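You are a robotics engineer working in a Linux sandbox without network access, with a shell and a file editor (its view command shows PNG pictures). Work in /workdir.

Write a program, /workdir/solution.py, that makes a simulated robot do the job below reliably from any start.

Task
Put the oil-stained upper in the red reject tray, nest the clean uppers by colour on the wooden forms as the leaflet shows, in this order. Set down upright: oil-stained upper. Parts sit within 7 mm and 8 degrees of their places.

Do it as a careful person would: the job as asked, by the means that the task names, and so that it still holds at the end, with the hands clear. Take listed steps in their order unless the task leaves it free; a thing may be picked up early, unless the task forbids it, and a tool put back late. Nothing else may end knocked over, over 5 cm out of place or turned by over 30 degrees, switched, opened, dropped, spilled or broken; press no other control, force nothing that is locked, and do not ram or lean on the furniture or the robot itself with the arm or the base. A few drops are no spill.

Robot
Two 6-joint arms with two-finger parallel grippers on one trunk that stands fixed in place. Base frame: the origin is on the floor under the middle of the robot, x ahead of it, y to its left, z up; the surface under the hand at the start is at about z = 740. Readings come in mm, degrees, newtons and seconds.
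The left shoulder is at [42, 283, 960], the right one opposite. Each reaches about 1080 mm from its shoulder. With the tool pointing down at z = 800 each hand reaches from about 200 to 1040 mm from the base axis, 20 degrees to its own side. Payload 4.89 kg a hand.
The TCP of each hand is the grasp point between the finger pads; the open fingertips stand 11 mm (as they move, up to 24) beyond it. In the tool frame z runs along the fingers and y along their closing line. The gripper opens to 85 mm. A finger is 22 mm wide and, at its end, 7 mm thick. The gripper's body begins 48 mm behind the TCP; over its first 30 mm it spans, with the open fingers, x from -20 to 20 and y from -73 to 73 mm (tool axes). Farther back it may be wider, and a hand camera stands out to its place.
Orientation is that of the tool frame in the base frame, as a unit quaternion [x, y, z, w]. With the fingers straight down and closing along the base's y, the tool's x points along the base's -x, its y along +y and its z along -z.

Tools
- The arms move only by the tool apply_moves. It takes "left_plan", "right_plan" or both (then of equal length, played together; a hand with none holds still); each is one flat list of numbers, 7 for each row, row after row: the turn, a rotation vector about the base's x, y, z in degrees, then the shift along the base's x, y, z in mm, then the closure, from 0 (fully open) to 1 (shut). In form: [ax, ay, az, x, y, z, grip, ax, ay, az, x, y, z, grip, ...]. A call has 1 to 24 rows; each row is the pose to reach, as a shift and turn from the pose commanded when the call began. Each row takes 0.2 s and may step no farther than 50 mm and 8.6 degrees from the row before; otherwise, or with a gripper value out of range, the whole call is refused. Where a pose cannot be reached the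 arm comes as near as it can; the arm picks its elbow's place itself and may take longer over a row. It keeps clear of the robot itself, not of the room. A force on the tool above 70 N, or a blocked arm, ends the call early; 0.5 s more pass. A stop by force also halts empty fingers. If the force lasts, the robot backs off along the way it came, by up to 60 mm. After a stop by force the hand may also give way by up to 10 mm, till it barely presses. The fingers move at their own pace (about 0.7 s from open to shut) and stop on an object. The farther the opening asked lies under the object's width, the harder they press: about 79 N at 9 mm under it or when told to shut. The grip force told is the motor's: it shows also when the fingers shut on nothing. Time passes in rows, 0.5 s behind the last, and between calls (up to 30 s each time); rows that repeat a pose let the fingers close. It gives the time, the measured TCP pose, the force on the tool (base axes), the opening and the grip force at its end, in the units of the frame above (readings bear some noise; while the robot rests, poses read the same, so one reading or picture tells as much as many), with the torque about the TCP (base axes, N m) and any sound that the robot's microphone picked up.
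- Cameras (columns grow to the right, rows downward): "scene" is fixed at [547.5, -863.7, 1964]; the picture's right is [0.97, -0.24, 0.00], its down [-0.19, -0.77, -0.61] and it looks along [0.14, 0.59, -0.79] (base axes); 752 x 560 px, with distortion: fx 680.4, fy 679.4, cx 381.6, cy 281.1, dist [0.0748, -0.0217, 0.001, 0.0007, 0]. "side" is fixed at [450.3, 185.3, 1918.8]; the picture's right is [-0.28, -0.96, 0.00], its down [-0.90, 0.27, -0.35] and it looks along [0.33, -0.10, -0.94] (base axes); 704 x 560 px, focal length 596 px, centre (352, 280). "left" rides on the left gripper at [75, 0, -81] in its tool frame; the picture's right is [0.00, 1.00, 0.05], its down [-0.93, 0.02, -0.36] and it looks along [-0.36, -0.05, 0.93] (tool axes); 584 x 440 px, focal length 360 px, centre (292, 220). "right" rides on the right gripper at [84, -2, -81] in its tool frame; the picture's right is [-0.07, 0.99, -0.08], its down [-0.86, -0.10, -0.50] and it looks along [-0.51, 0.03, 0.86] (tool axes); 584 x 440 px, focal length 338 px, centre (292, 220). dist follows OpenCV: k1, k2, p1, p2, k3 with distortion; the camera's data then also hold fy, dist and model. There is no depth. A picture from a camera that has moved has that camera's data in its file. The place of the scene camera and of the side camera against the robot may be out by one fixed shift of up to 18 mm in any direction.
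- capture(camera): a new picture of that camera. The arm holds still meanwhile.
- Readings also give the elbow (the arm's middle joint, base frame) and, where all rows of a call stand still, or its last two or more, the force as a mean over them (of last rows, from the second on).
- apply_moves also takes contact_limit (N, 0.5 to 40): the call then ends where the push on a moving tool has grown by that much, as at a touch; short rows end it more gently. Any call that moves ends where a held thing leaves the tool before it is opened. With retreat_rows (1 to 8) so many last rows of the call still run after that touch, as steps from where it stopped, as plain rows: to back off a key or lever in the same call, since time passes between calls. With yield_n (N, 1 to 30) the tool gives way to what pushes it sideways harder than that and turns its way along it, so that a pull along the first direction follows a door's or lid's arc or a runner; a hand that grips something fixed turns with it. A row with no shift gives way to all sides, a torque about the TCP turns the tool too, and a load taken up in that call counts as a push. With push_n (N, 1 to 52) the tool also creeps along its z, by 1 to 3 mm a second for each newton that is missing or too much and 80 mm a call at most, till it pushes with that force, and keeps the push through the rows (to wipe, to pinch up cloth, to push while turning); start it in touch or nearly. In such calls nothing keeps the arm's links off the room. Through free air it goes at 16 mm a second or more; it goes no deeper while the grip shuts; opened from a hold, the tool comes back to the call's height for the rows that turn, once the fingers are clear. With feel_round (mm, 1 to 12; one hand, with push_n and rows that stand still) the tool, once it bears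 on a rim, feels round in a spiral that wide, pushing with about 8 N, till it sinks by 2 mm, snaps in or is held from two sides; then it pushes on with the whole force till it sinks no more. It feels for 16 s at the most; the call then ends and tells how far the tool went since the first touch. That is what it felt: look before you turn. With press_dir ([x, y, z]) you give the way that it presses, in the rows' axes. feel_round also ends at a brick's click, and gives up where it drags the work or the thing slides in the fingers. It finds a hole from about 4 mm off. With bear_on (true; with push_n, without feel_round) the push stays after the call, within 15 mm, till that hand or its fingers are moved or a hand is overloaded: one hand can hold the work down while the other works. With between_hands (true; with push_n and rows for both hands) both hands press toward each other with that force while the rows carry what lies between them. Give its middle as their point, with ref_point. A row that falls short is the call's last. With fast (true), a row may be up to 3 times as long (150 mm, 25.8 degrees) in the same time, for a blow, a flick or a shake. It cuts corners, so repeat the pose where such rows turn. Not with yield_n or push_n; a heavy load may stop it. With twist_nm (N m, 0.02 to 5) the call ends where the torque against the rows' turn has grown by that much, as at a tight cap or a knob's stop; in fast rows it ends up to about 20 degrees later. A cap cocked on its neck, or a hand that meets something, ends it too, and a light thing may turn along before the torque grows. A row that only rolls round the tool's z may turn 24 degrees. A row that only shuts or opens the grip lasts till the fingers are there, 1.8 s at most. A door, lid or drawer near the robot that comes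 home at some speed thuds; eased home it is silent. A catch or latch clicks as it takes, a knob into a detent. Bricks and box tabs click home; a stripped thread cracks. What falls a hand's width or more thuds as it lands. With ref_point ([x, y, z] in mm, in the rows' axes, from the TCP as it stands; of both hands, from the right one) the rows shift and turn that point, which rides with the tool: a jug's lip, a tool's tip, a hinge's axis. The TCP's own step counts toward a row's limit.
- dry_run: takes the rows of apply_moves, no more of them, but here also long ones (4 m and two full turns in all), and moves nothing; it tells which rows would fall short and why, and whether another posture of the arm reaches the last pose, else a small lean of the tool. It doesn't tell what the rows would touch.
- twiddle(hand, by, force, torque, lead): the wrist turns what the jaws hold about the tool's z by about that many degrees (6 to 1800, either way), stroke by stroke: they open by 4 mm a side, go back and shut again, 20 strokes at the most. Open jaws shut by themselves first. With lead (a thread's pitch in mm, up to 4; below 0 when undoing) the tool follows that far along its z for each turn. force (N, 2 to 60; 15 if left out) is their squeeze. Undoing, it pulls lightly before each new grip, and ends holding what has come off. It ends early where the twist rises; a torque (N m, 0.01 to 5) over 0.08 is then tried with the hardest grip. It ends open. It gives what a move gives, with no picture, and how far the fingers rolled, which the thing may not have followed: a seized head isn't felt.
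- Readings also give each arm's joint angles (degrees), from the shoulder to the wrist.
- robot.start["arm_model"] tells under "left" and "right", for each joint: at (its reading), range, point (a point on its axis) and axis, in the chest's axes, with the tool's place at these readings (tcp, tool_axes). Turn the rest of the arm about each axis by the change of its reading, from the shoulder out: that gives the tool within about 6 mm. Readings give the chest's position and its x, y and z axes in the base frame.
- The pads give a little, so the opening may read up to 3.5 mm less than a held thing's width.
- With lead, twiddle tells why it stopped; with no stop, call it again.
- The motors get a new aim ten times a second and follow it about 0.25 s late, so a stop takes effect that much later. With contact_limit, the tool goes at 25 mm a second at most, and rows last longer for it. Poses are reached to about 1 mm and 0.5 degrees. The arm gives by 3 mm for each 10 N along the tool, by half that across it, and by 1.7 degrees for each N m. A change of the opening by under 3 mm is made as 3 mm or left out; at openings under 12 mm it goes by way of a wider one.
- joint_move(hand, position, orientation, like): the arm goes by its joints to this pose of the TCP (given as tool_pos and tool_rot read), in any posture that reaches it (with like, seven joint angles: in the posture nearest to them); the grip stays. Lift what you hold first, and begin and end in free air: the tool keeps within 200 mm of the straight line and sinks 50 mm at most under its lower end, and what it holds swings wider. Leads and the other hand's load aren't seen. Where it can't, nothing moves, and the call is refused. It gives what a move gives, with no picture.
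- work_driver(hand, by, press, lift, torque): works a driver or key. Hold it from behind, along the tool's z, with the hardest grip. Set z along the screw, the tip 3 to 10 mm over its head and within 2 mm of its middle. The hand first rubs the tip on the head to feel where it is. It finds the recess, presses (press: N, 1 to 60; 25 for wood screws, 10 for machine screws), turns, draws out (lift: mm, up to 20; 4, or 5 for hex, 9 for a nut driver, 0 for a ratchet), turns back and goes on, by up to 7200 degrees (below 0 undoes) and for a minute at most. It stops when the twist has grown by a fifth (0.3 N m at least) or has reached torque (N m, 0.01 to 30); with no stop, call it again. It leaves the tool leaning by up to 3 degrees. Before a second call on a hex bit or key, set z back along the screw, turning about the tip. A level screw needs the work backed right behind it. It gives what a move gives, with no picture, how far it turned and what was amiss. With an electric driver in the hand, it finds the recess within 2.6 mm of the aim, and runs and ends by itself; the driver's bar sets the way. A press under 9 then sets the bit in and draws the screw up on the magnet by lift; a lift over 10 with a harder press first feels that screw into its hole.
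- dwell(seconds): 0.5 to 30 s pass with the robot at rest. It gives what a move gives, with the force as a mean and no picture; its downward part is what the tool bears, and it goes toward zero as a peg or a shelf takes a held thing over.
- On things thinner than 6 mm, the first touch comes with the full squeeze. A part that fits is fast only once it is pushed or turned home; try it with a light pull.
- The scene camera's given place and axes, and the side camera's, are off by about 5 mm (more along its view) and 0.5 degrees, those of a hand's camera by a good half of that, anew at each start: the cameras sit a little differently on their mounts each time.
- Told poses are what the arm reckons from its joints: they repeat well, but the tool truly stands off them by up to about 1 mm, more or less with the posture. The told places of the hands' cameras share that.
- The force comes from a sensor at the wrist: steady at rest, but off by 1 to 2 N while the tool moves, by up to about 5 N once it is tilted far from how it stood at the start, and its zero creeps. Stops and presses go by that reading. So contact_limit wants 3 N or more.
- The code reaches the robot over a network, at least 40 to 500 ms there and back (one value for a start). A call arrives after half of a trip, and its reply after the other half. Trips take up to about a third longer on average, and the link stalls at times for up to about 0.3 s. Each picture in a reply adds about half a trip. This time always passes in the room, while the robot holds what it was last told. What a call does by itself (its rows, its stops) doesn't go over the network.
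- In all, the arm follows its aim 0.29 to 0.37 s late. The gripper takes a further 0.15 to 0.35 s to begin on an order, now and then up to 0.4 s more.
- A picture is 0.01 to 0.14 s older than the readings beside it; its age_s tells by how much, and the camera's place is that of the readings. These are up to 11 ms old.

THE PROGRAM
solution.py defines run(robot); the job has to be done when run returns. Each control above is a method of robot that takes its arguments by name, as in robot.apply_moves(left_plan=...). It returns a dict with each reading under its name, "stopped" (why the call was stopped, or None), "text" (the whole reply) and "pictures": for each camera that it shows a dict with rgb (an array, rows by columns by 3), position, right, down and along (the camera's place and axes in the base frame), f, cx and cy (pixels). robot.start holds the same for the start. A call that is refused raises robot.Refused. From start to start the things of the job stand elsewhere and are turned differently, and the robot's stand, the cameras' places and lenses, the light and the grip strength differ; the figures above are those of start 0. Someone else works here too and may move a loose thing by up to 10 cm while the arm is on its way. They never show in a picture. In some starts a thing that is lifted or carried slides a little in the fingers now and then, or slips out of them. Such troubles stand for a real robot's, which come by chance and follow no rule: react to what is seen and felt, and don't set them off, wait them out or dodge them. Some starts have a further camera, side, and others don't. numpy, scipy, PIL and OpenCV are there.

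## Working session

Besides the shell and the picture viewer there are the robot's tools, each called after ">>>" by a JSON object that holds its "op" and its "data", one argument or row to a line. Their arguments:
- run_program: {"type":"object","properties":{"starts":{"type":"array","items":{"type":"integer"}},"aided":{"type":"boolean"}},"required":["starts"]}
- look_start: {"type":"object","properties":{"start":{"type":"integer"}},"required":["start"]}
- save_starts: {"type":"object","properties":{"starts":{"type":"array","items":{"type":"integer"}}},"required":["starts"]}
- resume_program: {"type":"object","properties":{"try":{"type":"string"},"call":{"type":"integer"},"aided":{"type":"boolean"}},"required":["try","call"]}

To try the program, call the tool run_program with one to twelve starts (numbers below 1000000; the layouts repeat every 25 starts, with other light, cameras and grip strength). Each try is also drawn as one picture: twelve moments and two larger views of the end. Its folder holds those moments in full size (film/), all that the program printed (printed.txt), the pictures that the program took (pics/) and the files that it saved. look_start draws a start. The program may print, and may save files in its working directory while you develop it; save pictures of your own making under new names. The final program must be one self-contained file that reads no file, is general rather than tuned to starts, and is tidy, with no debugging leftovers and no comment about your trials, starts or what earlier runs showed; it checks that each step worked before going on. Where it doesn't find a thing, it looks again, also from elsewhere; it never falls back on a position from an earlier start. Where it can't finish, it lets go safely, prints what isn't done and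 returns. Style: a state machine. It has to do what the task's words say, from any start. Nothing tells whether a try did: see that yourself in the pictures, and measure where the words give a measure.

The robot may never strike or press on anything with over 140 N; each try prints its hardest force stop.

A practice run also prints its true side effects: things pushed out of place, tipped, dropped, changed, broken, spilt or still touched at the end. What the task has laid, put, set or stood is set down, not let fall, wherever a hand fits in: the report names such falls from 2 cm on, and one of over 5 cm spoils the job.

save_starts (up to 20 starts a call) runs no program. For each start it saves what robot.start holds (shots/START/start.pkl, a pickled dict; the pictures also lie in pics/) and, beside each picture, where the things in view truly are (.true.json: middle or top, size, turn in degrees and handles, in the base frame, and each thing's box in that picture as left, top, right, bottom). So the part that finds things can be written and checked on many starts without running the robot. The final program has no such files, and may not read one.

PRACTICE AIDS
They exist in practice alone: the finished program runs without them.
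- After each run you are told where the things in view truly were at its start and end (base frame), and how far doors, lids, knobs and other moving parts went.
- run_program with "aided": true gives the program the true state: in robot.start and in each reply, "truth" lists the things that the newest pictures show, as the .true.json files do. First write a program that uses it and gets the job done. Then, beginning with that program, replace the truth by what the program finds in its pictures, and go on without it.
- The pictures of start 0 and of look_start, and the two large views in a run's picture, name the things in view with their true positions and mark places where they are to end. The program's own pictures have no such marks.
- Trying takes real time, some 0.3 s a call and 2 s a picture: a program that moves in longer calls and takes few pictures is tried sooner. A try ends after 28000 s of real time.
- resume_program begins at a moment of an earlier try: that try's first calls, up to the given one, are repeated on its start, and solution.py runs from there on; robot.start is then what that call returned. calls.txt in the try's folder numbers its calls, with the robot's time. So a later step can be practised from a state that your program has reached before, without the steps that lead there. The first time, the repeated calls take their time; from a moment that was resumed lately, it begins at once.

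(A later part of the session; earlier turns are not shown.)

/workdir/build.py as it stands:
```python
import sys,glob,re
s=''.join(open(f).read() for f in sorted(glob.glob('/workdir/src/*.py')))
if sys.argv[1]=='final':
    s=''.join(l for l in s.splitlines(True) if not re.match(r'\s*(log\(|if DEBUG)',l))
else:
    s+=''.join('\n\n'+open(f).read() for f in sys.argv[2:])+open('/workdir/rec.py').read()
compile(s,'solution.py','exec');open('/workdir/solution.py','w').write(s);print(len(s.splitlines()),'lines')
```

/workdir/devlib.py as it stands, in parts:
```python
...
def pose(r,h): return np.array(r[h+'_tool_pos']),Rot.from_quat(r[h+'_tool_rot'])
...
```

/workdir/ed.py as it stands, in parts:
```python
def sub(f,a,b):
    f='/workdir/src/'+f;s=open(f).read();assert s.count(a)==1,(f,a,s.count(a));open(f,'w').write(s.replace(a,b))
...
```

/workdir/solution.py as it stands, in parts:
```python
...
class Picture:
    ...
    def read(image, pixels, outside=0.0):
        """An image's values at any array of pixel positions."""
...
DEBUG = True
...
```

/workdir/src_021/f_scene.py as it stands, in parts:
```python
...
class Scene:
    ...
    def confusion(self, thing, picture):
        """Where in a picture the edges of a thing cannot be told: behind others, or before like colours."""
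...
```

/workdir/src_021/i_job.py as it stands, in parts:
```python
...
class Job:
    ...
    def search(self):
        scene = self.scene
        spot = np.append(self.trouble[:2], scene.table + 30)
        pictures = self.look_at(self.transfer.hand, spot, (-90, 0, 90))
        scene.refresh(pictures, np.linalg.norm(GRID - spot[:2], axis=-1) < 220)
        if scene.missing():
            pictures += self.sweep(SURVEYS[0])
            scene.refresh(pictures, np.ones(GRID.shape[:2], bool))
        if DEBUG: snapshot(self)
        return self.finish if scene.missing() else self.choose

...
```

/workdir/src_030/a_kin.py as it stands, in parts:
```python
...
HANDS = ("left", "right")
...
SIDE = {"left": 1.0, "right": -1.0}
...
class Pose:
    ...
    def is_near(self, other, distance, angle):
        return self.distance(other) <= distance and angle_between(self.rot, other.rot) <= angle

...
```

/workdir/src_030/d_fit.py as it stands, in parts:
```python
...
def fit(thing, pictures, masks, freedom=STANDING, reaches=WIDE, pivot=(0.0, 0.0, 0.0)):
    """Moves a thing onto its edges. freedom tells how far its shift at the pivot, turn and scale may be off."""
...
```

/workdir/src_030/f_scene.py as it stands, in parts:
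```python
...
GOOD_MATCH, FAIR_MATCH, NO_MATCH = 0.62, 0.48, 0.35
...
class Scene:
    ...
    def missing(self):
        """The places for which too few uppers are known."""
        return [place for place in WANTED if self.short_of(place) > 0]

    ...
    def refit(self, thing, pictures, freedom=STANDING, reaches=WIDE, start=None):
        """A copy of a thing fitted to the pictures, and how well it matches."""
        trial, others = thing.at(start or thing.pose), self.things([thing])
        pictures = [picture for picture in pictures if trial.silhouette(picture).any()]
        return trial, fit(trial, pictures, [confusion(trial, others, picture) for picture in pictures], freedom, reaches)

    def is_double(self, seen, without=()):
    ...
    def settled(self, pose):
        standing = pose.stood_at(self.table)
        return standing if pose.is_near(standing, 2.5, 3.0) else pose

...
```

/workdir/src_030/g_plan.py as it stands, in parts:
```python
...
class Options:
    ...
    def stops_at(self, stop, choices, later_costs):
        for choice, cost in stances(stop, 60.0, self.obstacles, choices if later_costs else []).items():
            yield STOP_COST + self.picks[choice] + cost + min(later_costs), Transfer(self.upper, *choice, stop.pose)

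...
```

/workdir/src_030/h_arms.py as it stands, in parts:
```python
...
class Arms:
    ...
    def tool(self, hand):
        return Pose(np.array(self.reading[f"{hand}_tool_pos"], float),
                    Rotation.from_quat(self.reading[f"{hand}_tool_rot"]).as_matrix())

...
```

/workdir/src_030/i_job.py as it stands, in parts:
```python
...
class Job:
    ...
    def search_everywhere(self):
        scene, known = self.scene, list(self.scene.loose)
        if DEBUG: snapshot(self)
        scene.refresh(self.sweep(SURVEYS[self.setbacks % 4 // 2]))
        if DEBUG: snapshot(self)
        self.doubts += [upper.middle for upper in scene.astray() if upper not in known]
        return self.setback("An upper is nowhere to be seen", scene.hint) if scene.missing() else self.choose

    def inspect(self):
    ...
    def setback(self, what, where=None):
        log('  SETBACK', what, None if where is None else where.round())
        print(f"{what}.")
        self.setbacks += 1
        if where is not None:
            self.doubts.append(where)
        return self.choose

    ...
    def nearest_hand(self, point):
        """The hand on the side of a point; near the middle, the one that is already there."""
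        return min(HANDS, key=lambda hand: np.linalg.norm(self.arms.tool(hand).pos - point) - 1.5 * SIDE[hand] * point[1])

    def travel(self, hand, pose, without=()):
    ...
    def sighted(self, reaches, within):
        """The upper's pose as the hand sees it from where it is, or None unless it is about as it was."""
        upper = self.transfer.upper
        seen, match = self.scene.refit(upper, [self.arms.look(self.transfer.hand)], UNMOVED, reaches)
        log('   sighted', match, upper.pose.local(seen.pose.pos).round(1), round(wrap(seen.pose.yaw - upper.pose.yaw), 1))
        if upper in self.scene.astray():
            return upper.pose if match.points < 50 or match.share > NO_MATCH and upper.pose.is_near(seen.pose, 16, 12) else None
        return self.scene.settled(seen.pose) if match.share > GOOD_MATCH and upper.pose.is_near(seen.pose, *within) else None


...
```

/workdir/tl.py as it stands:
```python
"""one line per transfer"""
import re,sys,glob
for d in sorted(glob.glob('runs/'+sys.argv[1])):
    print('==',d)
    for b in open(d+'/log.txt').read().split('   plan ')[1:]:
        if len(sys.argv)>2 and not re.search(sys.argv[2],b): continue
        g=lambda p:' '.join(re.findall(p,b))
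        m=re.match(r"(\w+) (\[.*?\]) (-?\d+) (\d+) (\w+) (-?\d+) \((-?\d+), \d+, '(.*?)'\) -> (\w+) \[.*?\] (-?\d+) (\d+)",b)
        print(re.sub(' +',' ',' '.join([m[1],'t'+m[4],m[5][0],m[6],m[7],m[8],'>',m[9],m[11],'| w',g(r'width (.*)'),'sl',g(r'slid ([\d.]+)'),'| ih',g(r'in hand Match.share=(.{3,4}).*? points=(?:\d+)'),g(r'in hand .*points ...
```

```bash
cd /workdir && python build.py final && cat > lint.py <<'EOF'
import ast,re,sys
s=open('solution.py').read();t=ast.parse(s)
for i,l in enumerate(s.splitlines(),1):
    if len(l)>120: print('LONG',i,len(l),l.strip()[:110])
    if l.rstrip()!=l: print('TRAIL',i)
    if re.search(r'log\(|DEBUG|REC\b|_tb|fmt\(|truth|open\(|pickle',l): print('LEFT',i,l)
loads={n.id for n in ast.walk(t) if isinstance(n,ast.Name) and isinstance(n.ctx,ast.Load)}|{n.attr for n in ast.walk(t) if isinstance(n,ast.Attribute) and isinstance(n.ctx,ast.Load)}
import builtins
defined=set(dir(builtins))
for n in ast.walk(t):
    if isinstance(n,(ast.FunctionDef,ast.ClassDef)):
        defined.add(n.name)
        if n.name not in loads and not n.name.startswith('__'): print('UNUSED def',n.name,n.lineno)
    if isinstance(n,(ast.Import,ast.ImportFrom)):
        for a in n.names:
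            defined.add(a.asname or a.name)
            if (a.asname or a.name) not in loads: print('UNUSED import',a.name)
    if isinstance(n,ast.Attribute) and isinstance(n.ctx,ast.Store) and n.attr not in loads: print('UNUSED attr',n.attr,n.lineno)
    if isinstance(n,ast.Name) and isinstance(n.ctx,ast.Store): defined.add(n.id)
    if isinstance(n,ast.arg): defined.add(n.arg)
for n in ast.walk(t):
    if isinstance(n,ast.Name) and n.id not in defined: print('UNDEFINED',n.id,n.lineno)
for n in t.body:
    if isinstance(n,ast.Assign):
        for m in ast.walk(n):
            if isinstance(m,ast.Name) and isinstance(m.ctx,ast.Store) and m.id not in loads: print('UNUSED const',m.id)
for f in ast.walk(t):
    if isinstance(f,ast.FunctionDef):
        L={n.id for n in ast.walk(f) if isinstance(n,ast.Name) and isinstance(n.ctx,ast.Load)}
        for n in ast.walk(f):
            if isinstance(n,ast.Name) and isinstance(n.ctx,ast.Store) and n.id not in L and n.id!='_': print('UNUSED local',f.name,n.id,n.lineno)
        for a in f.args.args:
            if a.arg not in L and a.arg!='self': print('UNUSED arg',f.name,a.arg)
EOF
python lint.py; tail -5 solution.py | cat -A | tail -5; cat ed.py
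```

```text
1892 lines
LONG 961 121 return trial, fit(trial, pictures, [confusion(trial, others, picture) for picture in pictures], freedom, reach
LONG 1431 124 yield from self.stops_at(stop, first, [cost + last[choice] + detour for choice, cost in onward.items()])
LONG 1585 121 state = {self.recover: self.finish, self.finish: self.report, self.report: None}.get(state, self.recover)
LONG 1845 122 return min(HANDS, key=lambda hand: np.linalg.norm(self.arms.tool(hand).pos - point) - 1.5 * SIDE[hand] * point
LONG 1882 128 return upper.pose if match.points < 50 or match.share > NO_MATCH and upper.pose.is_near(seen.pose, 16, 12) els
LONG 1883 125 return self.scene.settled(seen.pose) if match.share > GOOD_MATCH and upper.pose.is_near(seen.pose, *within) el
UNDEFINED error 1584
UNUSED local template_scores score 631
UNUSED local template_scores score 635
UNUSED arg straight_ways hand
    return Pose(np.array([x, SIDE[hand] * y, z], float), tool_rot(SIDE[hand] * yaw, lean))$
$
$
def run(robot):$
    Job(robot).run()$
def sub(f,a,b):
    f='/workdir/src/'+f;s=open(f).read();assert s.count(a)==1,(f,a,s.count(a));open(f,'w').write(s.replace(a,b))
def between(f,a,b,new):
    f='/workdir/src/'+f;s=open(f).read();assert s.count(a)==1,(f,a,s.count(a));i=s.index(a);j=len(s) if b is None else s.index(b,i+1);open(f,'w').write(s[:i]+new+s[j:])
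```

```bash
cd /workdir && cat > w.py <<'EOF'
from ed import *
sub('f_scene.py','''        return trial, fit(trial, pictures, [confusion(trial, others, picture) for picture in pictures], freedom, reaches)
''','''        masks = [confusion(trial, others, picture) for picture in pictures]
        return trial, fit(trial, pictures, masks, freedom, reaches)
''')
sub('g_plan.py','''                    yield from self.stops_at(stop, first, [cost + last[choice] + detour for choice, cost in onward.items()])
''','''                    later_costs = [cost + last[choice] + detour for choice, cost in onward.items()]
                    yield from self.stops_at(stop, first, later_costs)
''')
sub('i_job.py','''                state = {self.recover: self.finish, self.finish: self.report, self.report: None}.get(state, self.recover)
''','''                last_resorts = {self.recover: self.finish, self.finish: self.report, self.report: None}
                state = last_resorts.get(state, self.recover)
''')
sub('i_job.py','''        return min(HANDS, key=lambda hand: np.linalg.norm(self.arms.tool(hand).pos - point) - 1.5 * SIDE[hand] * point[1])
''','''        ways = {hand: np.linalg.norm(self.arms.tool(hand).pos - point) for hand in HANDS}
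        return min(HANDS, key=lambda hand: ways[hand] - 1.5 * SIDE[hand] * point[1])
''')
sub('i_job.py','''            return upper.pose if match.points < 50 or match.share > NO_MATCH and upper.pose.is_near(seen.pose, 16, 12) else None
        return self.scene.settled(seen.pose) if match.share > GOOD_MATCH and upper.pose.is_near(seen.pose, *within) else None
''','''            there = match.points < 50 or match.share > NO_MATCH and upper.pose.is_near(seen.pose, 16, 12)
            return upper.pose if there else None
        there = match.share > GOOD_MATCH and upper.pose.is_near(seen.pose, *within)
        return self.scene.settled(seen.pose) if there else None
''')
sub('i_job.py','''        return self.setback("An upper is nowhere to be seen", scene.hint) if scene.missing() else self.choose
''','''        if scene.missing():
            return self.setback("An upper is nowhere to be seen", scene.hint)
        self.setbacks += 1
        return self.choose
''')
EOF
python w.py && python build.py final && python lint.py; ls runs/030_start357; ls runs | tail -20; cat runs/030_start357/printed.txt; tail -3 runs/030_start357/log.txt; du -sh runs; df -h /workdir
```

```text
1901 lines
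UNDEFINED error 1586
UNUSED local template_scores score 631
UNUSED local template_scores score 635
UNUSED arg straight_ways hand
calls.txt
film
film.png
log.txt
pics
printed.txt
rec.pkl
solution.py
029_start346
029_start347
029_start348
029_start349
029_start362
029_start363
029_start365
029_start366
030_start347
030_start350
030_start351
030_start352
030_start353
030_start354
030_start355
030_start356
030_start357
030_start358
030_start359
030_start360
The upper sits off its place.
An upper slipped out of the fingers.
Done: the oil-stained upper stands in the reject tray and the clean uppers are nested by colour.
 657.0 #267 finish
 661.4 #268 report
real 595 s, cpu 27 s, calls 269, pictures 94
3.8G	runs
Filesystem      Size  Used Avail Use% Mounted on
/dev/vda        252G  5.9G   76G   8% /
```

```bash
cd /workdir && cat mock.py | head -60
```

```text
"""A crude stand-in robot: kinematic arms, flat-shaded things. For exercising rare code paths."""
import sys,runpy,numpy as np,cv2,os,pickle
import dv
from dv import Pose,Thing,Rotation,HANDS,turn,turn_z,UP
class Mock:
    class Refused(Exception): pass
    def __init__(s,run,hook=None):
        R=dv.Run(run);s.S=R.snap(0)['scene'];s.hook=hook or (lambda *a:None);s.t=0;s.held={}
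        s.tool={h:R.tool(0,h) for h in HANDS};s.w={h:85.2 for h in HANDS};s.f={h:0 for h in HANDS}
        P=R.pics(0,30);s.cam={p.hand:(p.tool.inverse()@p.told,p.focal[0]) for p in P}
        s.start=s.read()
    def read(s,stopped=None):
        r=dict(time_s=s.t,stopped=stopped)
        for h in HANDS: r.update({h+'_tool_pos':s.tool[h].pos.tolist(),h+'_tool_rot':Rotation.from_matrix(s.tool[h].rot).as_quat().tolist(),h+'_grip_width':s.w[h],h+'_finger_force':s.f[h],h+'_contact_force':[0,0,0],h+'_joint angles':[0]*7})
        return r
    def capture(s,camera):
        c,f=s.cam[camera];c=s.tool[camera]@c
        d=dict(rgb=np.full((440,584,3),170,np.uint8),position=c.pos,right=c.rot[:,0],down=c.rot[:,1],along=c.rot[:,2],f=f,cx=292,cy=220)
        p=dv.Picture(d,camera,s.tool[camera],s.w[camera],np.zeros(6));im=d['rgb'];S=s.S
        for sl,F in ((68,(142,45,-45,-125,-160)),(190,(142,45,-45,-140))):
            for y in F: im[p.silhouette([S.leaflet.apply([(sl+a)*dv.LEAFLET_SLOPE+(0,y+b,0) for a in(-22,22) for b in(-20,20)])])>0]=(60,45,20)
        C=dict(black=(25,25,25),brown=(130,90,30),reject=(130,90,30),tray=(160,45,50),board=(170,130,60),form=(170,120,70))
        for t in sorted(S.things(),key=lambda t:(t.kind not in('board','tray'),-np.linalg.norm(t.middle-c.pos)-3*(t.kind=='form'))):
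            if t.kind in('brown','reject'): im[t.silhouette(p)>0]=200;im[t.silhouette(p,dv.OUTLINES[t.kind])>0]=C[t.kind]
            else: im[t.silhouette(p)>0]=C[t.kind]
            if t.kind=='board': im[t.silhouette(p,dv.OUTLINES['board'])>0]=30;im[p.silhouette([S.forms['black'].place(dv.box_corners((-84,-72),(-30,30),(0,)))])>0]=190
            if t.kind=='reject' and t.pose.local(c.pos)@(.7,0,.7)>60: im[p.silhouette([t.place(dv.upper_skin(np.array([18,40])[:,None],np.array([-25,0,25])).reshape(-1,3))])>0]=(58,52,50)
        im[p.fingers]=40
        return dict(pictures={camera:d},stopped=None)
    def joint_move(s,hand,position,orientation,like):
        s.tool[hand]=Pose(np.array(position),Rotation.from_quat(orientation).as_matrix());return s.read()
    def apply_moves(s,contact_limit=None,**kw):
        (k,rows),=kw.items();h=k[:-5];rows=np.reshape(rows,(-1,7));base=s.tool[h];assert len(rows)<=24;S=s.S
        for r in rows:
            new=Pose(base.pos+r[3:6],Rotation.from_rotvec(r[:3],degrees=True).as_matrix()@base.rot)
            assert new.is_near(s.tool[h],50,8.6);s.tool[h]=new;s.t+=.2;ask=85.3*(1-r[6])
            if h in s.held:
                u,rel,w=s.held[h];u.pose=new@rel
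                if ask>w: del s.held[h]
                elif contact_limit:
                    below=[o.pose.pos[2]+(0 if o.kind=='form' else 4 if o.kind=='tray' else 11.3*o.scale) for o in S.things([u]) if np.hypot(*(o.pose.pos-u.pose.pos)[:2])<30 and o.kind!='board']
                    if (u.pose.pos[2] if u.pose.tilt<20 else u.place(dv.LOAD_POINTS)[:,2].min())<max(below+[S.table])+.8: return s.read('touch as much as was asked')
            elif ask<60:
                near=[u for u in S.uppers() if np.linalg.norm(u.neck-new.pos)<18]
                if near: u=max(near,key=lambda u:u.neck[2]);s.held[h]=(u,new.inverse()@u.pose,48.)
            s.w[h],s.f[h]=(s.held[h][2],35) if h in s.held else (ask,0)
            why=s.hook(s,h)
            if why: s.w[h],s.f[h]=(s.held[h][2],35) if h in s.held else (ask,0);return s.read(why)
        return s.read()
def play(run,hook):
    m=Mock(run,hook);d=f'/tmp/mock{os.getpid()}';os.makedirs(d,exist_ok=True);os.chdir(d)
    try: runpy.run_path('/workdir/solution.py')['run'](m)
    finally: os.chdir('/workdir');print(d+'/log.txt')
    return m
if __name__=='__main__': play(int(sys.argv[1]),None)
```

```bash
cd /workdir && python build.py dev xdrop.py
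```

```text
2008 lines
```

>>> {"op": "run_program", "data": {
  "starts": [367,368,369,370,371,372,373,374,375,376],
  "aided": true
}}

```text
start 367: the program ran to its end; ended at 1271 s after 586 calls; force stops 0; side effects: none; picture: runs/031_start367/film.png
truly, at the start (base frame, mm): oil-stained upper middle [571.0, 356.0, 783.0], turned -147.0 degrees; red reject tray top [771.0, -533.0, 738.0], turned 85.0 degrees; small brown upper middle [916.0, -280.0, 786.0], turned -176.0 degrees; small brown upper middle [700.0, -358.0, 786.0], turned -5.0 degrees; small brown upper middle [656.0, -190.0, 786.0], turned -14.0 degrees; small brown upper middle [976.0, 290.0, 786.0], turned -90.0 degrees; small brown upper middle [915.0, 427.0, 786.0], turned 166.0 degrees; small black upper middle [649.0, 10.0, 786.0], turned -171.0 degrees; small black upper middle [893.0, 121.0, 786.0], turned -41.0 degrees; small black upper middle [762.0, 259.0, 786.0], turned -31.0 degrees; small black upper middle [985.0, -435.0, 786.0], turned -19.0 degrees; red reject tray middle [771.0, -533.0, 748.0], turned -95.0 degrees
truly, at the end (base frame, mm): oil-stained upper middle [768.0, -532.0, 786.0], turned 174.0 degrees; red reject tray top [771.0, -533.0, 738.0], turned 85.0 degrees; small brown upper middle [866.0, -22.0, 847.0], turned -1.0 degrees; small brown upper middle [868.0, -22.0, 810.0], turned -1.0 degrees; small brown upper middle [869.0, -22.0, 798.0], turned -1.0 degrees; small brown upper middle [866.0, -23.0, 834.0], turned -2.0 degrees; small brown upper middle [867.0, -23.0, 822.0], turned -3.0 degrees; small black upper middle [864.0, -146.0, 810.0], turned -3.0 degrees; small black upper middle [863.0, -146.0, 822.0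], turned -3.0 degrees; small black upper middle [863.0, -146.0, 835.0], turned -3.0 degrees; small black upper middle [866.0, -146.0, 798.0], turned -3.0 degrees
truly, parts that move: light switch rocker turns from -7 (shut) to 7 (open) degrees: 7 at the start, 7 to 7 on the way, 7 at the end
The grip did not hold.
An upper slipped out of the fingers.
An upper slipped out of the fingers.
An upper slipped out of the fingers.
An upper slipped out of the fingers.
An upper slipped out of the fingers.
An upper slipped out of the fingers.
An upper slipped out of the fingers.
Done: the oil-stained upper stands in the reject tray and the clean uppers are nested by colour.

start 368: the program ran to its end; ended at 1306 s after 606 calls; force stops 0; side effects: none; picture: runs/031_start368/film.png
truly, at the start (base frame, mm): oil-stained upper middle [524.0, -524.0, 783.0], turned -26.0 degrees; red reject tray top [653.0, -690.0, 736.0], turned 75.0 degrees; small brown upper middle [689.0, 172.0, 782.0], turned 11.0 degrees; small brown upper middle [499.0, -197.0, 782.0], turned -49.0 degrees; small brown upper middle [669.0, 319.0, 782.0], turned -153.0 degrees; small brown upper middle [877.0, 140.0, 782.0], turned 9.0 degrees; small brown upper middle [779.0, 1.0, 782.0], turned 4.0 degrees; small black upper middle [790.0, -380.0, 782.0], turned 168.0 degrees; small black upper middle [989.0, 295.0, 782.0], turned 17.0 degrees; small black upper middle [593.0, -5.0, 782.0], turned 65.0 degrees; small black upper middle [821.0, -537.0, 782.0], turned 5.0 degrees
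truly, at the end (base frame, mm): oil-stained upper middle [654.0, -693.0, 787.0], turned -15.0 degrees; red reject tray top [653.0, -690.0, 736.0], turned 75.0 degrees; small brown upper middle [768.0, 223.0, 782.0], turned 11.0 degrees; small brown upper middle [500.0, -198.0, 782.0], turned -48.0 degrees; small brown upper middle [669.0, 319.0, 782.0], turned -153.0 degrees; small brown upper middle [877.0, 140.0, 782.0], turned 9.0 degrees; small brown upper middle [474.0, -28.0, 794.0], turned -2.0 degrees; small black upper middle [769.0, -246.0, 793.0], turned -10.0 degrees; small black upper middle [989.0, 295.0, 782.0], turned 17.0 degrees; small black upper middle [475.0, -27.0, 782.0], turned 1.0 degrees; small black upper middle [833.0, -608.0, 782.0], turned 4.0 degrees
An upper slipped out of the fingers.
An upper slipped out of the fingers.
An upper slipped out of the fingers.
An upper slipped out of the fingers.
Not done: 3 of the 4 clean black uppers are not nested on their form.
Not done: 5 of the 5 clean brown uppers are not nested on their form.

start 369: the program ran to its end; ended at 1313 s after 585 calls; force stops 0; side effects: none; picture: runs/031_start369/film.png
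truly, at the start (base frame, mm): oil-stained upper middle [839.0, 28.0, 795.0], turned -169.0 degrees; red reject tray top [734.0, -631.0, 750.0], turned 87.0 degrees; small brown upper middle [533.0, -460.0, 796.0], turned -143.0 degrees; small brown upper middle [520.0, -237.0, 796.0], turned -165.0 degrees; small brown upper middle [980.0, 310.0, 796.0], turned -160.0 degrees; small brown upper middle [864.0, 175.0, 796.0], turned -21.0 degrees; small brown upper middle [590.0, -18.0, 796.0], turned -170.0 degrees; small black upper middle [614.0, 338.0, 796.0], turned -15.0 degrees; small black upper middle [775.0, -327.0, 796.0], turned -9.0 degrees; small black upper middle [565.0, 174.0, 796.0], turned -13.0 degrees; small black upper middle [808.0, -467.0, 796.0], turned 0.0 degrees; red reject tray middle [734.0, -631.0, 760.0], turned -93.0 degrees; orange t-shirt middle [621.0, -847.0, 789.0], its own corners (two of the hem, then the upper outer ends) [[625.0, -753.0, 749.0], [639.0, -860.0, 747.0], [504.0, -751.0, 758.0], [689.0, -786.0, 747.0]], the middle of its top edge [576.0, -952.0, 750.0], 12% lying open
truly, at the end (base frame, mm): oil-stained upper middle [734.0, -628.0, 798.0], turned -3.0 degrees; red reject tray top [734.0, -631.0, 750.0], turned 87.0 degrees; small brown upper middle [782.0, -99.0, 819.0], turned -7.0 degrees; small brown upper middle [783.0, -99.0, 807.0], turned -6.0 degrees; small brown upper middle [781.0, -101.0, 855.0], turned -8.0 degrees; small brown upper middle [781.0, -100.0, 831.0], turned -8.0 degrees; small brown upper middle [780.0, -100.0, 842.0], turned -8.0 degrees; small black upper middle [767.0, -218.0, 843.0], turned -9.0 degrees; small black upper middle [769.0, -217.0, 819.0], turned -7.0 degrees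; small black upper middle [768.0, -217.0, 831.0], turned -8.0 degrees; small black upper middle [770.0, -217.0, 807.0], turned -6.0 degrees; orange t-shirt middle [621.0, -847.0, 789.0], its own corners (two of the hem, then the upper outer ends) [[625.0, -753.0, 749.0], [639.0, -860.0, 747.0], [504.0, -751.0, 758.0], [689.0, -786.0, 747.0]], the middle of its top edge [576.0, -952.0, 750.0], 12% lying open
truly, parts that move: light switch rocker turns from -7 (shut) to 7 (open) degrees: 7 at the start, 7 to 7 on the way, 7 at the end
An upper slipped out of the fingers.
The fingers did not get the upper.
An upper slipped out of the fingers.
An upper slipped out of the fingers.
An upper slipped out of the fingers.
An upper slipped out of the fingers.
An upper slipped out of the fingers.
An upper slipped out of the fingers.
Done: the oil-stained upper stands in the reject tray and the clean uppers are nested by colour.

start 370: the program ran to its end; ended at 982 s after 449 calls; force stops 0; side effects: none; picture: runs/031_start370/film.png
truly, at the start (base frame, mm): oil-stained upper middle [947.0, 300.0, 796.0], turned -6.0 degrees; red reject tray top [789.0, -508.0, 747.0], turned 95.0 degrees; small brown upper middle [681.0, -172.0, 792.0], turned -9.0 degrees; small brown upper middle [711.0, 437.0, 792.0], turned -2.0 degrees; small brown upper middle [966.0, -354.0, 792.0], turned 11.0 degrees; small brown upper middle [943.0, 138.0, 792.0], turned 166.0 degrees; small brown upper middle [674.0, -303.0, 792.0], turned -48.0 degrees; small black upper middle [683.0, 109.0, 792.0], turned 90.0 degrees; small black upper middle [938.0, 490.0, 792.0], turned -60.0 degrees; small black upper middle [757.0, 274.0, 792.0], turned -56.0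 degrees; small black upper middle [915.0, -214.0, 792.0], turned -13.0 degrees
truly, at the end (base frame, mm): oil-stained upper middle [788.0, -507.0, 800.0], turned 4.0 degrees; red reject tray top [789.0, -508.0, 747.0], turned 95.0 degrees; small brown upper middle [899.0, 35.0, 803.0], turned -1.0 degrees; small brown upper middle [897.0, 35.0, 827.0], turned -3.0 degrees; small brown upper middle [897.0, 34.0, 838.0], turned -3.0 degrees; small brown upper middle [897.0, 34.0, 851.0], turned -3.0 degrees; small brown upper middle [898.0, 35.0, 815.0], turned -2.0 degrees; small black upper middle [896.0, -82.0, 803.0], turned -5.0 degrees; small black upper middle [893.0, -80.0, 840.0], turned -2.0 degrees; small black upper middle [895.0, -82.0, 816.0], turned -6.0 degrees; small black upper middle [894.0, -80.0, 828.0], turned -2.0 degrees
An upper slipped out of the fingers.
An upper slipped out of the fingers.
An upper slipped out of the fingers.
An upper slipped out of the fingers.
Done: the oil-stained upper stands in the reject tray and the clean uppers are nested by colour.

start 371: the program ran to its end; ended at 1584 s after 791 calls; force stops 0; side effects: nest brown was dropped, not set down; nest brown was dropped, not set down; nest black was dropped, not set down; nest black was dropped, not set down; nest black was dropped, not set down; picture: runs/031_start371/film.png
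truly, at the start (base frame, mm): oil-stained upper middle [571.0, -55.0, 800.0], turned -18.0 degrees; red reject tray top [572.0, -456.0, 753.0], turned 70.0 degrees; small brown upper middle [664.0, 99.0, 799.0], turned 34.0 degrees; small brown upper middle [956.0, 194.0, 799.0], turned -17.0 degrees; small brown upper middle [810.0, -198.0, 799.0], turned -2.0 degrees; small brown upper middle [1101.0, 296.0, 799.0], turned 169.0 degrees; small brown upper middle [1093.0, 439.0, 799.0], turned -98.0 degrees; small black upper middle [833.0, -383.0, 799.0], turned -26.0 degrees; small black upper middle [849.0, 469.0, 799.0], turned -92.0 degrees; small black upper middle [716.0, 233.0, 799.0], turned -9.0 degrees; small black upper middle [635.0, -289.0, 799.0], turned -6.0 degrees; red reject tray middle [572.0, -456.0, 763.0], turned -110.0 degrees
truly, at the end (base frame, mm): oil-stained upper middle [572.0, -456.0, 804.0], turned 159.0 degrees; red reject tray top [572.0, -456.0, 753.0], turned 70.0 degrees; small brown upper middle [866.0, 41.0, 834.0], turned -13.0 degrees; small brown upper middle [867.0, 41.0, 823.0], turned -12.0 degrees; small brown upper middle [869.0, 42.0, 811.0], turned -11.0 degrees; small brown upper middle [865.0, 40.0, 859.0], turned -14.0 degrees; small brown upper middle [865.0, 40.0, 846.0], turned -14.0 degrees; small black upper middle [837.0, -76.0, 835.0], turned -13.0 degrees; small black upper middle [837.0, -76.0, 847.0], turned -14.0 degrees; small black upper middle [838.0, -76.0, 823.0], turned -14.0 degrees; small black upper middle [840.0, -77.0, 811.0], turned -14.0 degrees; orange t-shirt middle [618.0, -683.0, 792.0], its own corners (two of the hem, then the upper outer ends) [[633.0, -590.0, 752.0], [634.0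, -698.0, 750.0], [512.0, -574.0, 761.0], [693.0, -631.0, 750.0]], the middle of its top edge [561.0, -783.0, 753.0], 12% lying open; red reject tray middle [572.0, -456.0, 763.0], turned -110.0 degrees
truly, parts that move: light switch rocker turns from -7 (shut) to 7 (open) degrees: 7 at the start, 7 to 7 on the way, 7 at the end
An upper slipped out of the fingers.
The upper sits off its place.
An upper slipped out of the fingers.
An upper slipped out of the fingers.
An upper slipped out of the fingers.
The upper is not where it was.
An upper slipped out of the fingers.
An upper slipped out of the fingers.
An upper slipped out of the fingers.
An upper slipped out of the fingers.
Done: the oil-stained upper stands in the reject tray and the clean uppers are nested by colour.

start 372: the program ran to its end; ended at 1214 s after 612 calls; force stops 0; side effects: none; picture: runs/031_start372/film.png
truly, at the start (base frame, mm): oil-stained upper middle [618.0, -376.0, 790.0], turned 3.0 degrees; red reject tray top [749.0, -520.0, 742.0], turned 93.0 degrees; small brown upper middle [611.0, -151.0, 789.0], turned 152.0 degrees; small brown upper middle [437.0, 366.0, 789.0], turned 126.0 degrees; small brown upper middle [1015.0, -324.0, 789.0], turned -179.0 degrees; small brown upper middle [783.0, 338.0, 789.0], turned -4.0 degrees; small brown upper middle [872.0, 511.0, 789.0], turned -26.0 degrees; small black upper middle [637.0, 130.0, 789.0], turned -143.0 degrees; small black upper middle [793.0, 186.0, 789.0], turned -7.0 degrees; small black upper middle [605.0, 253.0, 789.0], turned 7.0 degrees; small black upper middle [848.0, -210.0, 789.0], turned 177.0 degrees; red reject tray middle [749.0, -520.0, 753.0], turned -87.0 degrees
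truly, at the end (base frame, mm): oil-stained upper middle [749.0, -521.0, 793.0], turned 2.0 degrees; red reject tray top [749.0, -520.0, 742.0], turned 93.0 degrees; small brown upper middle [783.0, 46.0, 801.0], turned 10.0 degrees; small brown upper middle [781.0, 45.0, 837.0], turned 8.0 degrees; small brown upper middle [781.0, 44.0, 850.0], turned 7.0 degrees; small brown upper middle [781.0, 45.0, 825.0], turned 8.0 degrees; small brown upper middle [782.0, 46.0, 813.0], turned 9.0 degrees; small black upper middle [805.0, -70.0, 801.0], turned 13.0 degrees; small black upper middle [804.0, -71.0, 813.0], turned 12.0 degrees; small black upper middle [803.0, -72.0, 825.0], turned 11.0 degrees; small black upper middle [803.0, -73.0, 838.0], turned 11.0 degrees
An upper slipped out of the fingers.
An upper slipped out of the fingers.
An upper slipped out of the fingers.
An upper slipped out of the fingers.
An upper slipped out of the fingers.
An upper slipped out of the fingers.
The grip did not hold.
An upper slipped out of the fingers.
An upper slipped out of the fingers.
Done: the oil-stained upper stands in the reject tray and the clean uppers are nested by colour.

start 373: the program ran to its end; ended at 1419 s after 698 calls; force stops 0; side effects: nest black on the floor; picture: runs/031_start373/film.png
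truly, at the start (base frame, mm): oil-stained upper middle [621.0, 135.0, 786.0], turned -39.0 degrees; red reject tray top [594.0, -636.0, 738.0], turned 89.0 degrees; small brown upper middle [568.0, -89.0, 784.0], turned 161.0 degrees; small brown upper middle [608.0, 309.0, 784.0], turned -177.0 degrees; small brown upper middle [775.0, -371.0, 784.0], turned -35.0 degrees; small brown upper middle [586.0, -308.0, 784.0], turned 111.0 degrees; small brown upper middle [881.0, -524.0, 784.0], turned -19.0 degrees; small black upper middle [914.0, 122.0, 784.0], turned 0.0 degrees; small black upper middle [831.0, -2.0, 784.0], turned -21.0 degrees; small black upper middle [566.0, -477.0, 784.0], turned -24.0 degrees; small black upper middle [839.0, 326.0, 784.0], turned -65.0 degrees; red reject tray middle [594.0, -636.0, 749.0], turned -91.0 degrees
truly, at the end (base frame, mm): oil-stained upper middle [594.0, -636.0, 790.0], turned -1.0 degrees; red reject tray top [594.0, -636.0, 738.0], turned 89.0 degrees; small brown upper middle [779.0, -122.0, 796.0], turned -7.0 degrees; small brown upper middle [596.0, 286.0, 784.0], turned 178.0 degrees; small brown upper middle [761.0, -413.0, 784.0], turned -11.0 degrees; small brown upper middle [777.0, -122.0, 807.0], turned -7.0 degrees; small brown upper middle [881.0, -524.0, 784.0], turned -19.0 degrees; small black upper middle [914.0, 122.0, 784.0], turned 0.0 degrees; small black upper middle [762.0, -241.0, 807.0], turned -9.0 degrees; small black upper middle [763.0, -240.0, 796.0], turned -8.0 degrees; small black upper middle [756.0, 841.0, 23.0], turned -32.0 degrees; red reject tray middle [594.0, -636.0, 749.0], turned -91.0 degrees
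truly, parts that move: light switch rocker turns from -7 (shut) to 7 (open) degrees: 7 at the start, 7 to 7 on the way, 7 at the end
An upper slipped out of the fingers.
An upper slipped out of the fingers.
The grip did not hold.
An upper slipped out of the fingers.
An upper is nowhere to be seen.
An upper is nowhere to be seen.
An upper is nowhere to be seen.
The fingers did not get the upper.
An upper is nowhere to be seen.
An upper is nowhere to be seen.
An upper is nowhere to be seen.
An upper is nowhere to be seen.
An upper is nowhere to be seen.
An upper is nowhere to be seen.
An upper is nowhere to be seen.
Not done: 2 of the 4 clean black uppers are not nested on their form.
Not done: 3 of the 5 clean brown uppers are not nested on their form.

start 374: the program ran to its end; ended at 1726 s after 831 calls; force stops 0; side effects: none; picture: runs/031_start374/film.png
truly, at the start (base frame, mm): oil-stained upper middle [561.0, 192.0, 798.0], turned -84.0 degrees; red reject tray top [721.0, -391.0, 750.0], turned 91.0 degrees; small brown upper middle [560.0, 419.0, 797.0], turned 161.0 degrees; small brown upper middle [941.0, -242.0, 797.0], turned -151.0 degrees; small brown upper middle [649.0, -228.0, 797.0], turned -156.0 degrees; small brown upper middle [826.0, -71.0, 797.0], turned -19.0 degrees; small brown upper middle [608.0, 9.0, 797.0], turned 148.0 degrees; small black upper middle [692.0, 583.0, 797.0], turned -25.0 degrees; small black upper middle [794.0, 303.0, 797.0], turned 3.0 degrees; small black upper middle [825.0, 429.0, 797.0], turned 179.0 degrees; small black upper middle [462.0, 571.0, 797.0], turned -139.0 degrees
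truly, at the end (base frame, mm): oil-stained upper middle [720.0, -392.0, 802.0], turned -180.0 degrees; red reject tray top [722.0, -392.0, 750.0], turned 90.0 degrees; small brown upper middle [778.0, 176.0, 833.0], turned 6.0 degrees; small brown upper middle [777.0, 176.0, 857.0], turned 6.0 degrees; small brown upper middle [778.0, 177.0, 821.0], turned 6.0 degrees; small brown upper middle [780.0, 177.0, 809.0], turned 7.0 degrees; small brown upper middle [777.0, 176.0, 845.0], turned 6.0 degrees; small black upper middle [789.0, 56.0, 832.0], turned 5.0 degrees; small black upper middle [790.0, 56.0, 821.0], turned 5.0 degrees; small black upper middle [791.0, 57.0, 809.0], turned 6.0 degrees; small black upper middle [788.0, 56.0, 844.0], turned 5.0 degrees
truly, parts that move: light switch rocker turns from -7 (shut) to 7 (open) degrees: 7 at the start, 7 to 7 on the way, 7 at the end
An upper slipped out of the fingers.
An upper slipped out of the fingers.
An upper slipped out of the fingers.
An upper slipped out of the fingers.
An upper slipped out of the fingers.
An upper slipped out of the fingers.
The upper is not where it was.
An upper slipped out of the fingers.
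An upper slipped out of the fingers.
The upper is not seen where it was set down.
Done: the oil-stained upper stands in the reject tray and the clean uppers are nested by colour.

start 375: the program ran to its end; ended at 1463 s after 676 calls; force stops 0; side effects: nest black was dropped, not set down; nest brown was dropped, not set down; nest brown was dropped, not set down; picture: runs/031_start375/film.png
truly, at the start (base frame, mm): oil-stained upper middle [1049.0, -221.0, 791.0], turned -165.0 degrees; red reject tray top [884.0, -442.0, 744.0], turned 100.0 degrees; small brown upper middle [623.0, -96.0, 789.0], turned -127.0 degrees; small brown upper middle [844.0, 218.0, 789.0], turned -178.0 degrees; small brown upper middle [886.0, -136.0, 789.0], turned 8.0 degrees; small brown upper middle [627.0, 151.0, 789.0], turned 103.0 degrees; small brown upper middle [836.0, 575.0, 789.0], turned 148.0 degrees; small black upper middle [896.0, 443.0, 789.0], turned 7.0 degrees; small black upper middle [613.0, 489.0, 789.0], turned 74.0 degrees; small black upper middle [616.0, 321.0, 789.0], turned -176.0 degrees; small black upper middle [708.0, -303.0, 789.0], turned 170.0 degrees; red reject tray middle [884.0, -442.0, 755.0], turned -80.0 degrees
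truly, at the end (base frame, mm): oil-stained upper middle [884.0, -441.0, 794.0], turned 10.0 degrees; red reject tray top [884.0, -442.0, 744.0], turned 100.0 degrees; small brown upper middle [825.0, 101.0, 823.0], turned 14.0 degrees; small brown upper middle [826.0, 102.0, 811.0], turned 14.0 degrees; small brown upper middle [825.0, 101.0, 846.0], turned 15.0 degrees; small brown upper middle [828.0, 102.0, 800.0], turned 15.0 degrees; small brown upper middle [825.0, 101.0, 834.0], turned 14.0 degrees; small black upper middle [856.0, -11.0, 823.0], turned 14.0 degrees; small black upper middle [856.0, -11.0, 835.0], turned 13.0 degrees; small black upper middle [858.0, -12.0, 800.0], turned 11.0 degrees; small black upper middle [857.0, -12.0, 811.0], turned 11.0 degrees
truly, parts that move: light switch rocker turns from -7 (shut) to 7 (open) degrees: 7 at the start, 7 to 7 on the way, 7 at the end
An upper slipped out of the fingers.
No hand can get at the next upper.
An upper is nowhere to be seen.
An upper is nowhere to be seen.
The fingers did not get the upper.
An upper slipped out of the fingers.
An upper slipped out of the fingers.
An upper slipped out of the fingers.
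An upper slipped out of the fingers.
An upper slipped out of the fingers.
Done: the oil-stained upper stands in the reject tray and the clean uppers are nested by colour.

start 376: the program ran to its end; ended at 1129 s after 555 calls; force stops 0; side effects: nest black on the floor; picture: runs/031_start376/film.png
truly, at the start (base frame, mm): oil-stained upper middle [1032.0, -338.0, 788.0], turned 18.0 degrees; red reject tray top [844.0, -514.0, 741.0], turned 95.0 degrees; small brown upper middle [791.0, -317.0, 790.0], turned 168.0 degrees; small brown upper middle [874.0, 220.0, 790.0], turned 15.0 degrees; small brown upper middle [928.0, -219.0, 790.0], turned 13.0 degrees; small brown upper middle [850.0, 338.0, 790.0], turned -2.0 degrees; small brown upper middle [578.0, -201.0, 790.0], turned 76.0 degrees; small black upper middle [891.0, 465.0, 790.0], turned 155.0 degrees; small black upper middle [625.0, 410.0, 790.0], turned -150.0 degrees; small black upper middle [572.0, 233.0, 790.0], turned -26.0 degrees; small black upper middle [581.0, 21.0, 790.0], turned -80.0 degrees
truly, at the end (base frame, mm): oil-stained upper middle [846.0, -514.0, 792.0], turned -176.0 degrees; red reject tray top [844.0, -514.0, 741.0], turned 95.0 degrees; small brown upper middle [796.0, -317.0, 790.0], turned 168.0 degrees; small brown upper middle [874.0, 220.0, 790.0], turned 15.0 degrees; small brown upper middle [928.0, -219.0, 790.0], turned 13.0 degrees; small brown upper middle [850.0, 338.0, 790.0], turned -2.0 degrees; small brown upper middle [578.0, -201.0, 790.0], turned 76.0 degrees; small black upper middle [892.0, 464.0, 790.0], turned 155.0 degrees; small black upper middle [625.0, 410.0, 790.0], turned -150.0 degrees; small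 black upper middle [572.0, 233.0, 790.0], turned -26.0 degrees; small black upper middle [873.0, 725.0, 50.0], turned 52.0 degrees
An upper slipped out of the fingers.
An upper slipped out of the fingers.
An upper is nowhere to be seen.
An upper is nowhere to be seen.
An upper is nowhere to be seen.
An upper is nowhere to be seen.
An upper is nowhere to be seen.
An upper is nowhere to be seen.
An upper is nowhere to be seen.
An upper is nowhere to be seen.
An upper is nowhere to be seen.
An upper is nowhere to be seen.
An upper is nowhere to be seen.
An upper is nowhere to be seen.
An upper is nowhere to be seen.
An upper is nowhere to be seen.
Not done: 4 of the 4 clean black uppers are not nested on their form.
Not done: 5 of the 5 clean brown uppers are not nested on their form.
```

```bash
cd /workdir && python tl.py '031_start368' | tail -40; grep -n "INJECT" runs/031_start368/log.txt; tail -60 runs/031_start368/log.txt | cut -c1-200
```

```text
== runs/031_start368
tray t0 r 0 -15 neck > tray 0 | w 51.7 27.5 sl | ih 0.98 65) [0.2 0.6 0.1] [ 0. -0. 0.5] | z | An upper slipped out of 
tray t40 r 180 0 neck > None 0 | w 51.2 27.5 sl | ih 1.0, 81) [ 0.1 -0.3 0.4] [-0.1 -0. 0.1] | z 2.4 | [0.8 1.3 0.1] [0.5 0.1 1.1] 
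tray t0 r 180 0 neck > tray 0 | w 51.7 27.2 sl | ih 1.0, 77) [-0.6 0.2 1.3] [ 0. 0. -0.2] | z 1.2 | [ 1.4 -0.5 0.3] [-1.2 -0.3 -0.5] 0.36 
black t0 r 165 0 neck > black 0 | w 50.8 27.3 sl | ih 0.97 81) [ 1. -0.2 1.5] [-0. -0.4 -0.1] | z | An upper slipped out of 
black t0 r 165 0 neck > black 0 | w 50.8 27.8 sl | ih 0.97 81) [0.3 0. 1.5] [-0. -0.3 0.4] | z | An upper slipped out of 
black t0 r 0 0 neck > black 0 | w 50.0 22.1 sl | ih 1.0, 94) [-1. 0.8 1. ] [0.1 0.3 0.3] | z 1.1 | [-0.4 0. -0.4] [0.2 0.8 0.7] 0.14 
brown t0 l 180 -15 neck > brown 0 | w 50.8 24.3 sl | ih 0.97 93) [0.3 0.2 1.2] [ 0. -0.2 -0. ] | z | An upper slipped out of 
brown t2 l 180 0 neck > None 0 | w 50.0 22.0 sl | ih 1.0, 85) [ 1.2 -0.1 1.2] [-0. -0.3 0.2] | z 14.2 | [-3.5 -0.9 12.3] [-0.3 2.3 -0.3] 
brown t2 l -90 0 tab faces > None 0 | w 2.1 21.9 sl | ih 0.72 96) [ 1.5 -0. 0.1] [ 0.1 -0.3 -1.5] | z 15.8 | [-4. -4.3 11.6] [-1.1 2.2 -3.6] 
brown t3 l -90 0 tab faces > None 0 | w 2.1 22.2 sl | ih 0.72 97) [0.8 0.7 0.8] [ 0.3 -0.3 -0.9] | z 11.9 | [-2.3 1.7 12.4] [ 0.9 2.3 -1.2] 
brown t3 l -90 0 tab faces > None 0 | w 2.1 22.5 sl | ih 0.73 96) [1.3 0.5 0.3] [ 0.3 -0.3 -1.6] | z 13.7 | [-1.6 1.2 12.3] [ 0.9 2.2 -1.3] 
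brown t2 l -90 0 tab faces > None 0 | w 2.1 22.2 sl | ih 0.75 76) [1.2 0.3 0.1] [ 0.3 -0.3 -3.3] | z 13.6 | [-2.3 -3. 12.4] [-0.4 2.5 -4.4] 
brown t3 l -90 0 tab faces > None 0 | w 2.1 22.0 sl | ih 0.74 97) [ 1.6 -0.1 0.5] [ 0.1 -0.4 -1.4] | z 13.2 | [-2.2 1.1 12.5] [ 1.1 2.3 -2.1] 
brown t3 l -90 0 tab faces > None 0 | w 2.1 22.2 sl | ih 0.76 77) [1.1 0.4 0.3] [ 0.3 -0.4 -2.6] | z 13.9 | [-3.7 -1.9 12.5] [-0.7 2.5 -1.6] 
brown t2 l -90 0 tab faces > None 0 | w 2.1 22.3 sl | ih 0.72 97) [1.6 0.3 0.8] [ 0.2 -0.5 -1.4] | z 12.7 | [-2.2 1.6 12.3] [ 1.3 2.4 -2.2] 
brown t3 l -90 0 tab faces > None 0 | w 2.1 21.9 sl | ih 0.77 83) [1.2 0.5 0.3] [ 0.4 -0.4 -3.2] | z 13.4 | [-3.1 -1.9 13.1] [-1. 1.8 0.2] 
brown t2 l -90 0 tab faces > None 0 | w 2.1 22.3 sl | ih 0.73 95) [ 1.2 -0.2 0.6] [ 0.1 -0.3 -1.4] | z 12.9 | [-1.5 0.6 12.6] [ 1.1 2.3 -2. ] 
brown t3 l -90 0 tab faces > None 0 | w 2.1 22.0 sl | ih 0.75 94) [0.5 0.4 0.3] [ 0.3 -0.2 -2.1] | z 13.6 | [-3.4 -2.4 12.4] [-0.7 2.4 -2. ] 
brown t3 l -90 0 tab faces > None 0 | w 2.1 22.4 sl | ih 0.73 97) [0.1 0.4 0.4] [ 0.2 -0.2 -1.6] | z 13.1 | [-3.6 0.9 12.6] [ 1.3 2.4 -2. ] 
brown t3 l -90 0 tab faces > None 0 | w 2.1 22.2 sl | ih 0.74 97) [1.3 0.4 0.4] [ 0.3 -0.3 -1.6] | z 13.6 | [-2.6 -2.2 12.6] [-0.8 2.3 -3.4] 
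brown t3 l -90 0 tab faces > None 0 | w 2.1 22.9 sl | ih 0.72 97) [0.6 0.4 0.3] [ 0.2 -0.3 -1.9] | z 13.4 | [-2.8 1.5 12.6] [ 1.1 2.3 -1.9] 
58:  INJECT over brown 125
236:  INJECT over black 125
   plan brown [470. -29. 745.] -2 3 left -90 (0, 24, 'tab faces') -> None [516. 126. 733.] 0 0
1174.8 #548 approach
   sighted Match(share=0.8582089552238806, points=134) [-0.2  0.1 -0. ] 0.1
1189.5 #551 grasp
   sighted Match(share=0.8, points=110) [-0.1  0.7 -0. ] -0.1
   width 2.1 22.2
1197.6 #555 lift
1198.7 #556 sight_load
   in hand Match(share=0.7422680412371134, points=97) [1.3 0.4 0.4] [ 0.3 -0.3 -1.6]
1198.7 #557 carry
1200.7 #558 set_down
   touch [ 0.2 -0.2 13.6] [-0.3, -1.2, 1.0] 2.1
1208.0 #562 verify
   seen Match(share=0.7401574803149606, points=508) [-2.6 -2.2 12.6] [-0.8  2.3 -3.4]
1231.1 #572 choose
1231.1 #572 search_nearby
   tray Match(share=0.5384615384615384, points=13) [-0.8 -0.4 -0. ] [ 0.  -0.   0.3]
   loose brown [ 499. -199.  733.] Match(share=0.9545454545454546, points=286)
   loose brown [513. 124. 745.] Match(share=0.801948051948052, points=308)
   strongest [ 474.   -180.    812.58] 0.05864876917224324
   likely [ -997. -1155. -1257. -1303.]
   fallen black Match(share=0.18067226890756302, points=238) -1339 [ 500. -241.  802.] 100 44 False
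   fallen black Match(share=0.09473684210526316, points=285) -1590 [ 508. -222.  792.] 81 58 False
   fallen black Match(share=0.2637795275590551, points=254) -1101 [ 463. -234.  784.] 113 59 False
   fallen black Match(share=0.05928853754940711, points=253) -1595 [ 479. -250.  801.] -105 45 False
   fallen black Match(share=0.1444043321299639, points=277) -1717 [ 461. -205.  770.] 105 130 False
   fallen black Match(share=0.19444444444444445, points=216) -1766 [ 503. -217.  760.] -64 117 False
   fallen black Match(share=0.2222222222222222, points=252) -1404 [ 494. -240.  812.] 105 49 False
   fallen black Match(share=0.155893536121673, points=263) -1611 [ 506. -235.  810.] 90 51 False
   fallen black Match(share=0.15918367346938775, points=245) -1889 [ 469. -242.  780.] -98 55 False
   fallen black Match(share=0.14767932489451477, points=237) -1702 [ 456. -199.  747.] -100 127 True
   fallen black Match(share=0.09913793103448276, points=232) -1771 [ 447. -232.  770.] -82 114 False
   fallen black Match(share=0.17562724014336917, points=279) -2370 [ 477. -219.  789.] -49 100 True
   fallen black Match(share=0.18604651162790697, points=258) -1819 [ 484. -247.  821.] 70 56 False
   fallen black Match(share=0.10452961672473868, points=287) -1874 [ 438. -213.  771.] -103 131 False
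   fallen black Match(share=0.2766798418972332, points=253) -1824 [ 462. -233.  784.] 121 113 False
   fallen black Match(share=0.15350877192982457, points=228) -1569 [ 503. -219.  768.] 90 128 False
   fallen black Match(share=0.5758620689655173, points=290) -3204 [ 499. -199.  781.] -50 1 True
   fallen black Match(share=0.44660194174757284, points=309) -3956 [519. 124. 781.] -3 4 False
1243.0 #580 choose
   costs []
   costs [16.8]
   plan brown [513. 123. 745.] -2 3 left -90 (0, 24, 'tab faces') -> None [474. -30. 733.] 0 0
1243.0 #580 approach
   sighted Match(share=0.835820895522388, points=134) [0.2 0.7 0. ] -0.5
1256.9 #583 grasp
   sighted Match(share=0.7870370370370371, points=108) [0.2 0.8 0. ] -0.3
   width 2.1 22.9
1265.3 #587 lift
1266.3 #588 sight_load
   in hand Match(share=0.7216494845360825, points=97) [0.6 0.4 0.3] [ 0.2 -0.3 -1.9]
1266.3 #589 carry
1268.4 #590 set_down
   touch [ 0.6  0.2 13.4] [-0.4, -1.3, 1.0] 2.1
1275.6 #594 verify
   seen Match(share=0.7550200803212851, points=498) [-2.8  1.5 12.6] [ 1.1  2.3 -1.9]
1300.6 #605 choose
1300.6 #605 finish
1305.6 #606 report
real 1134 s, cpu 120 s, calls 607, pictures 214
```

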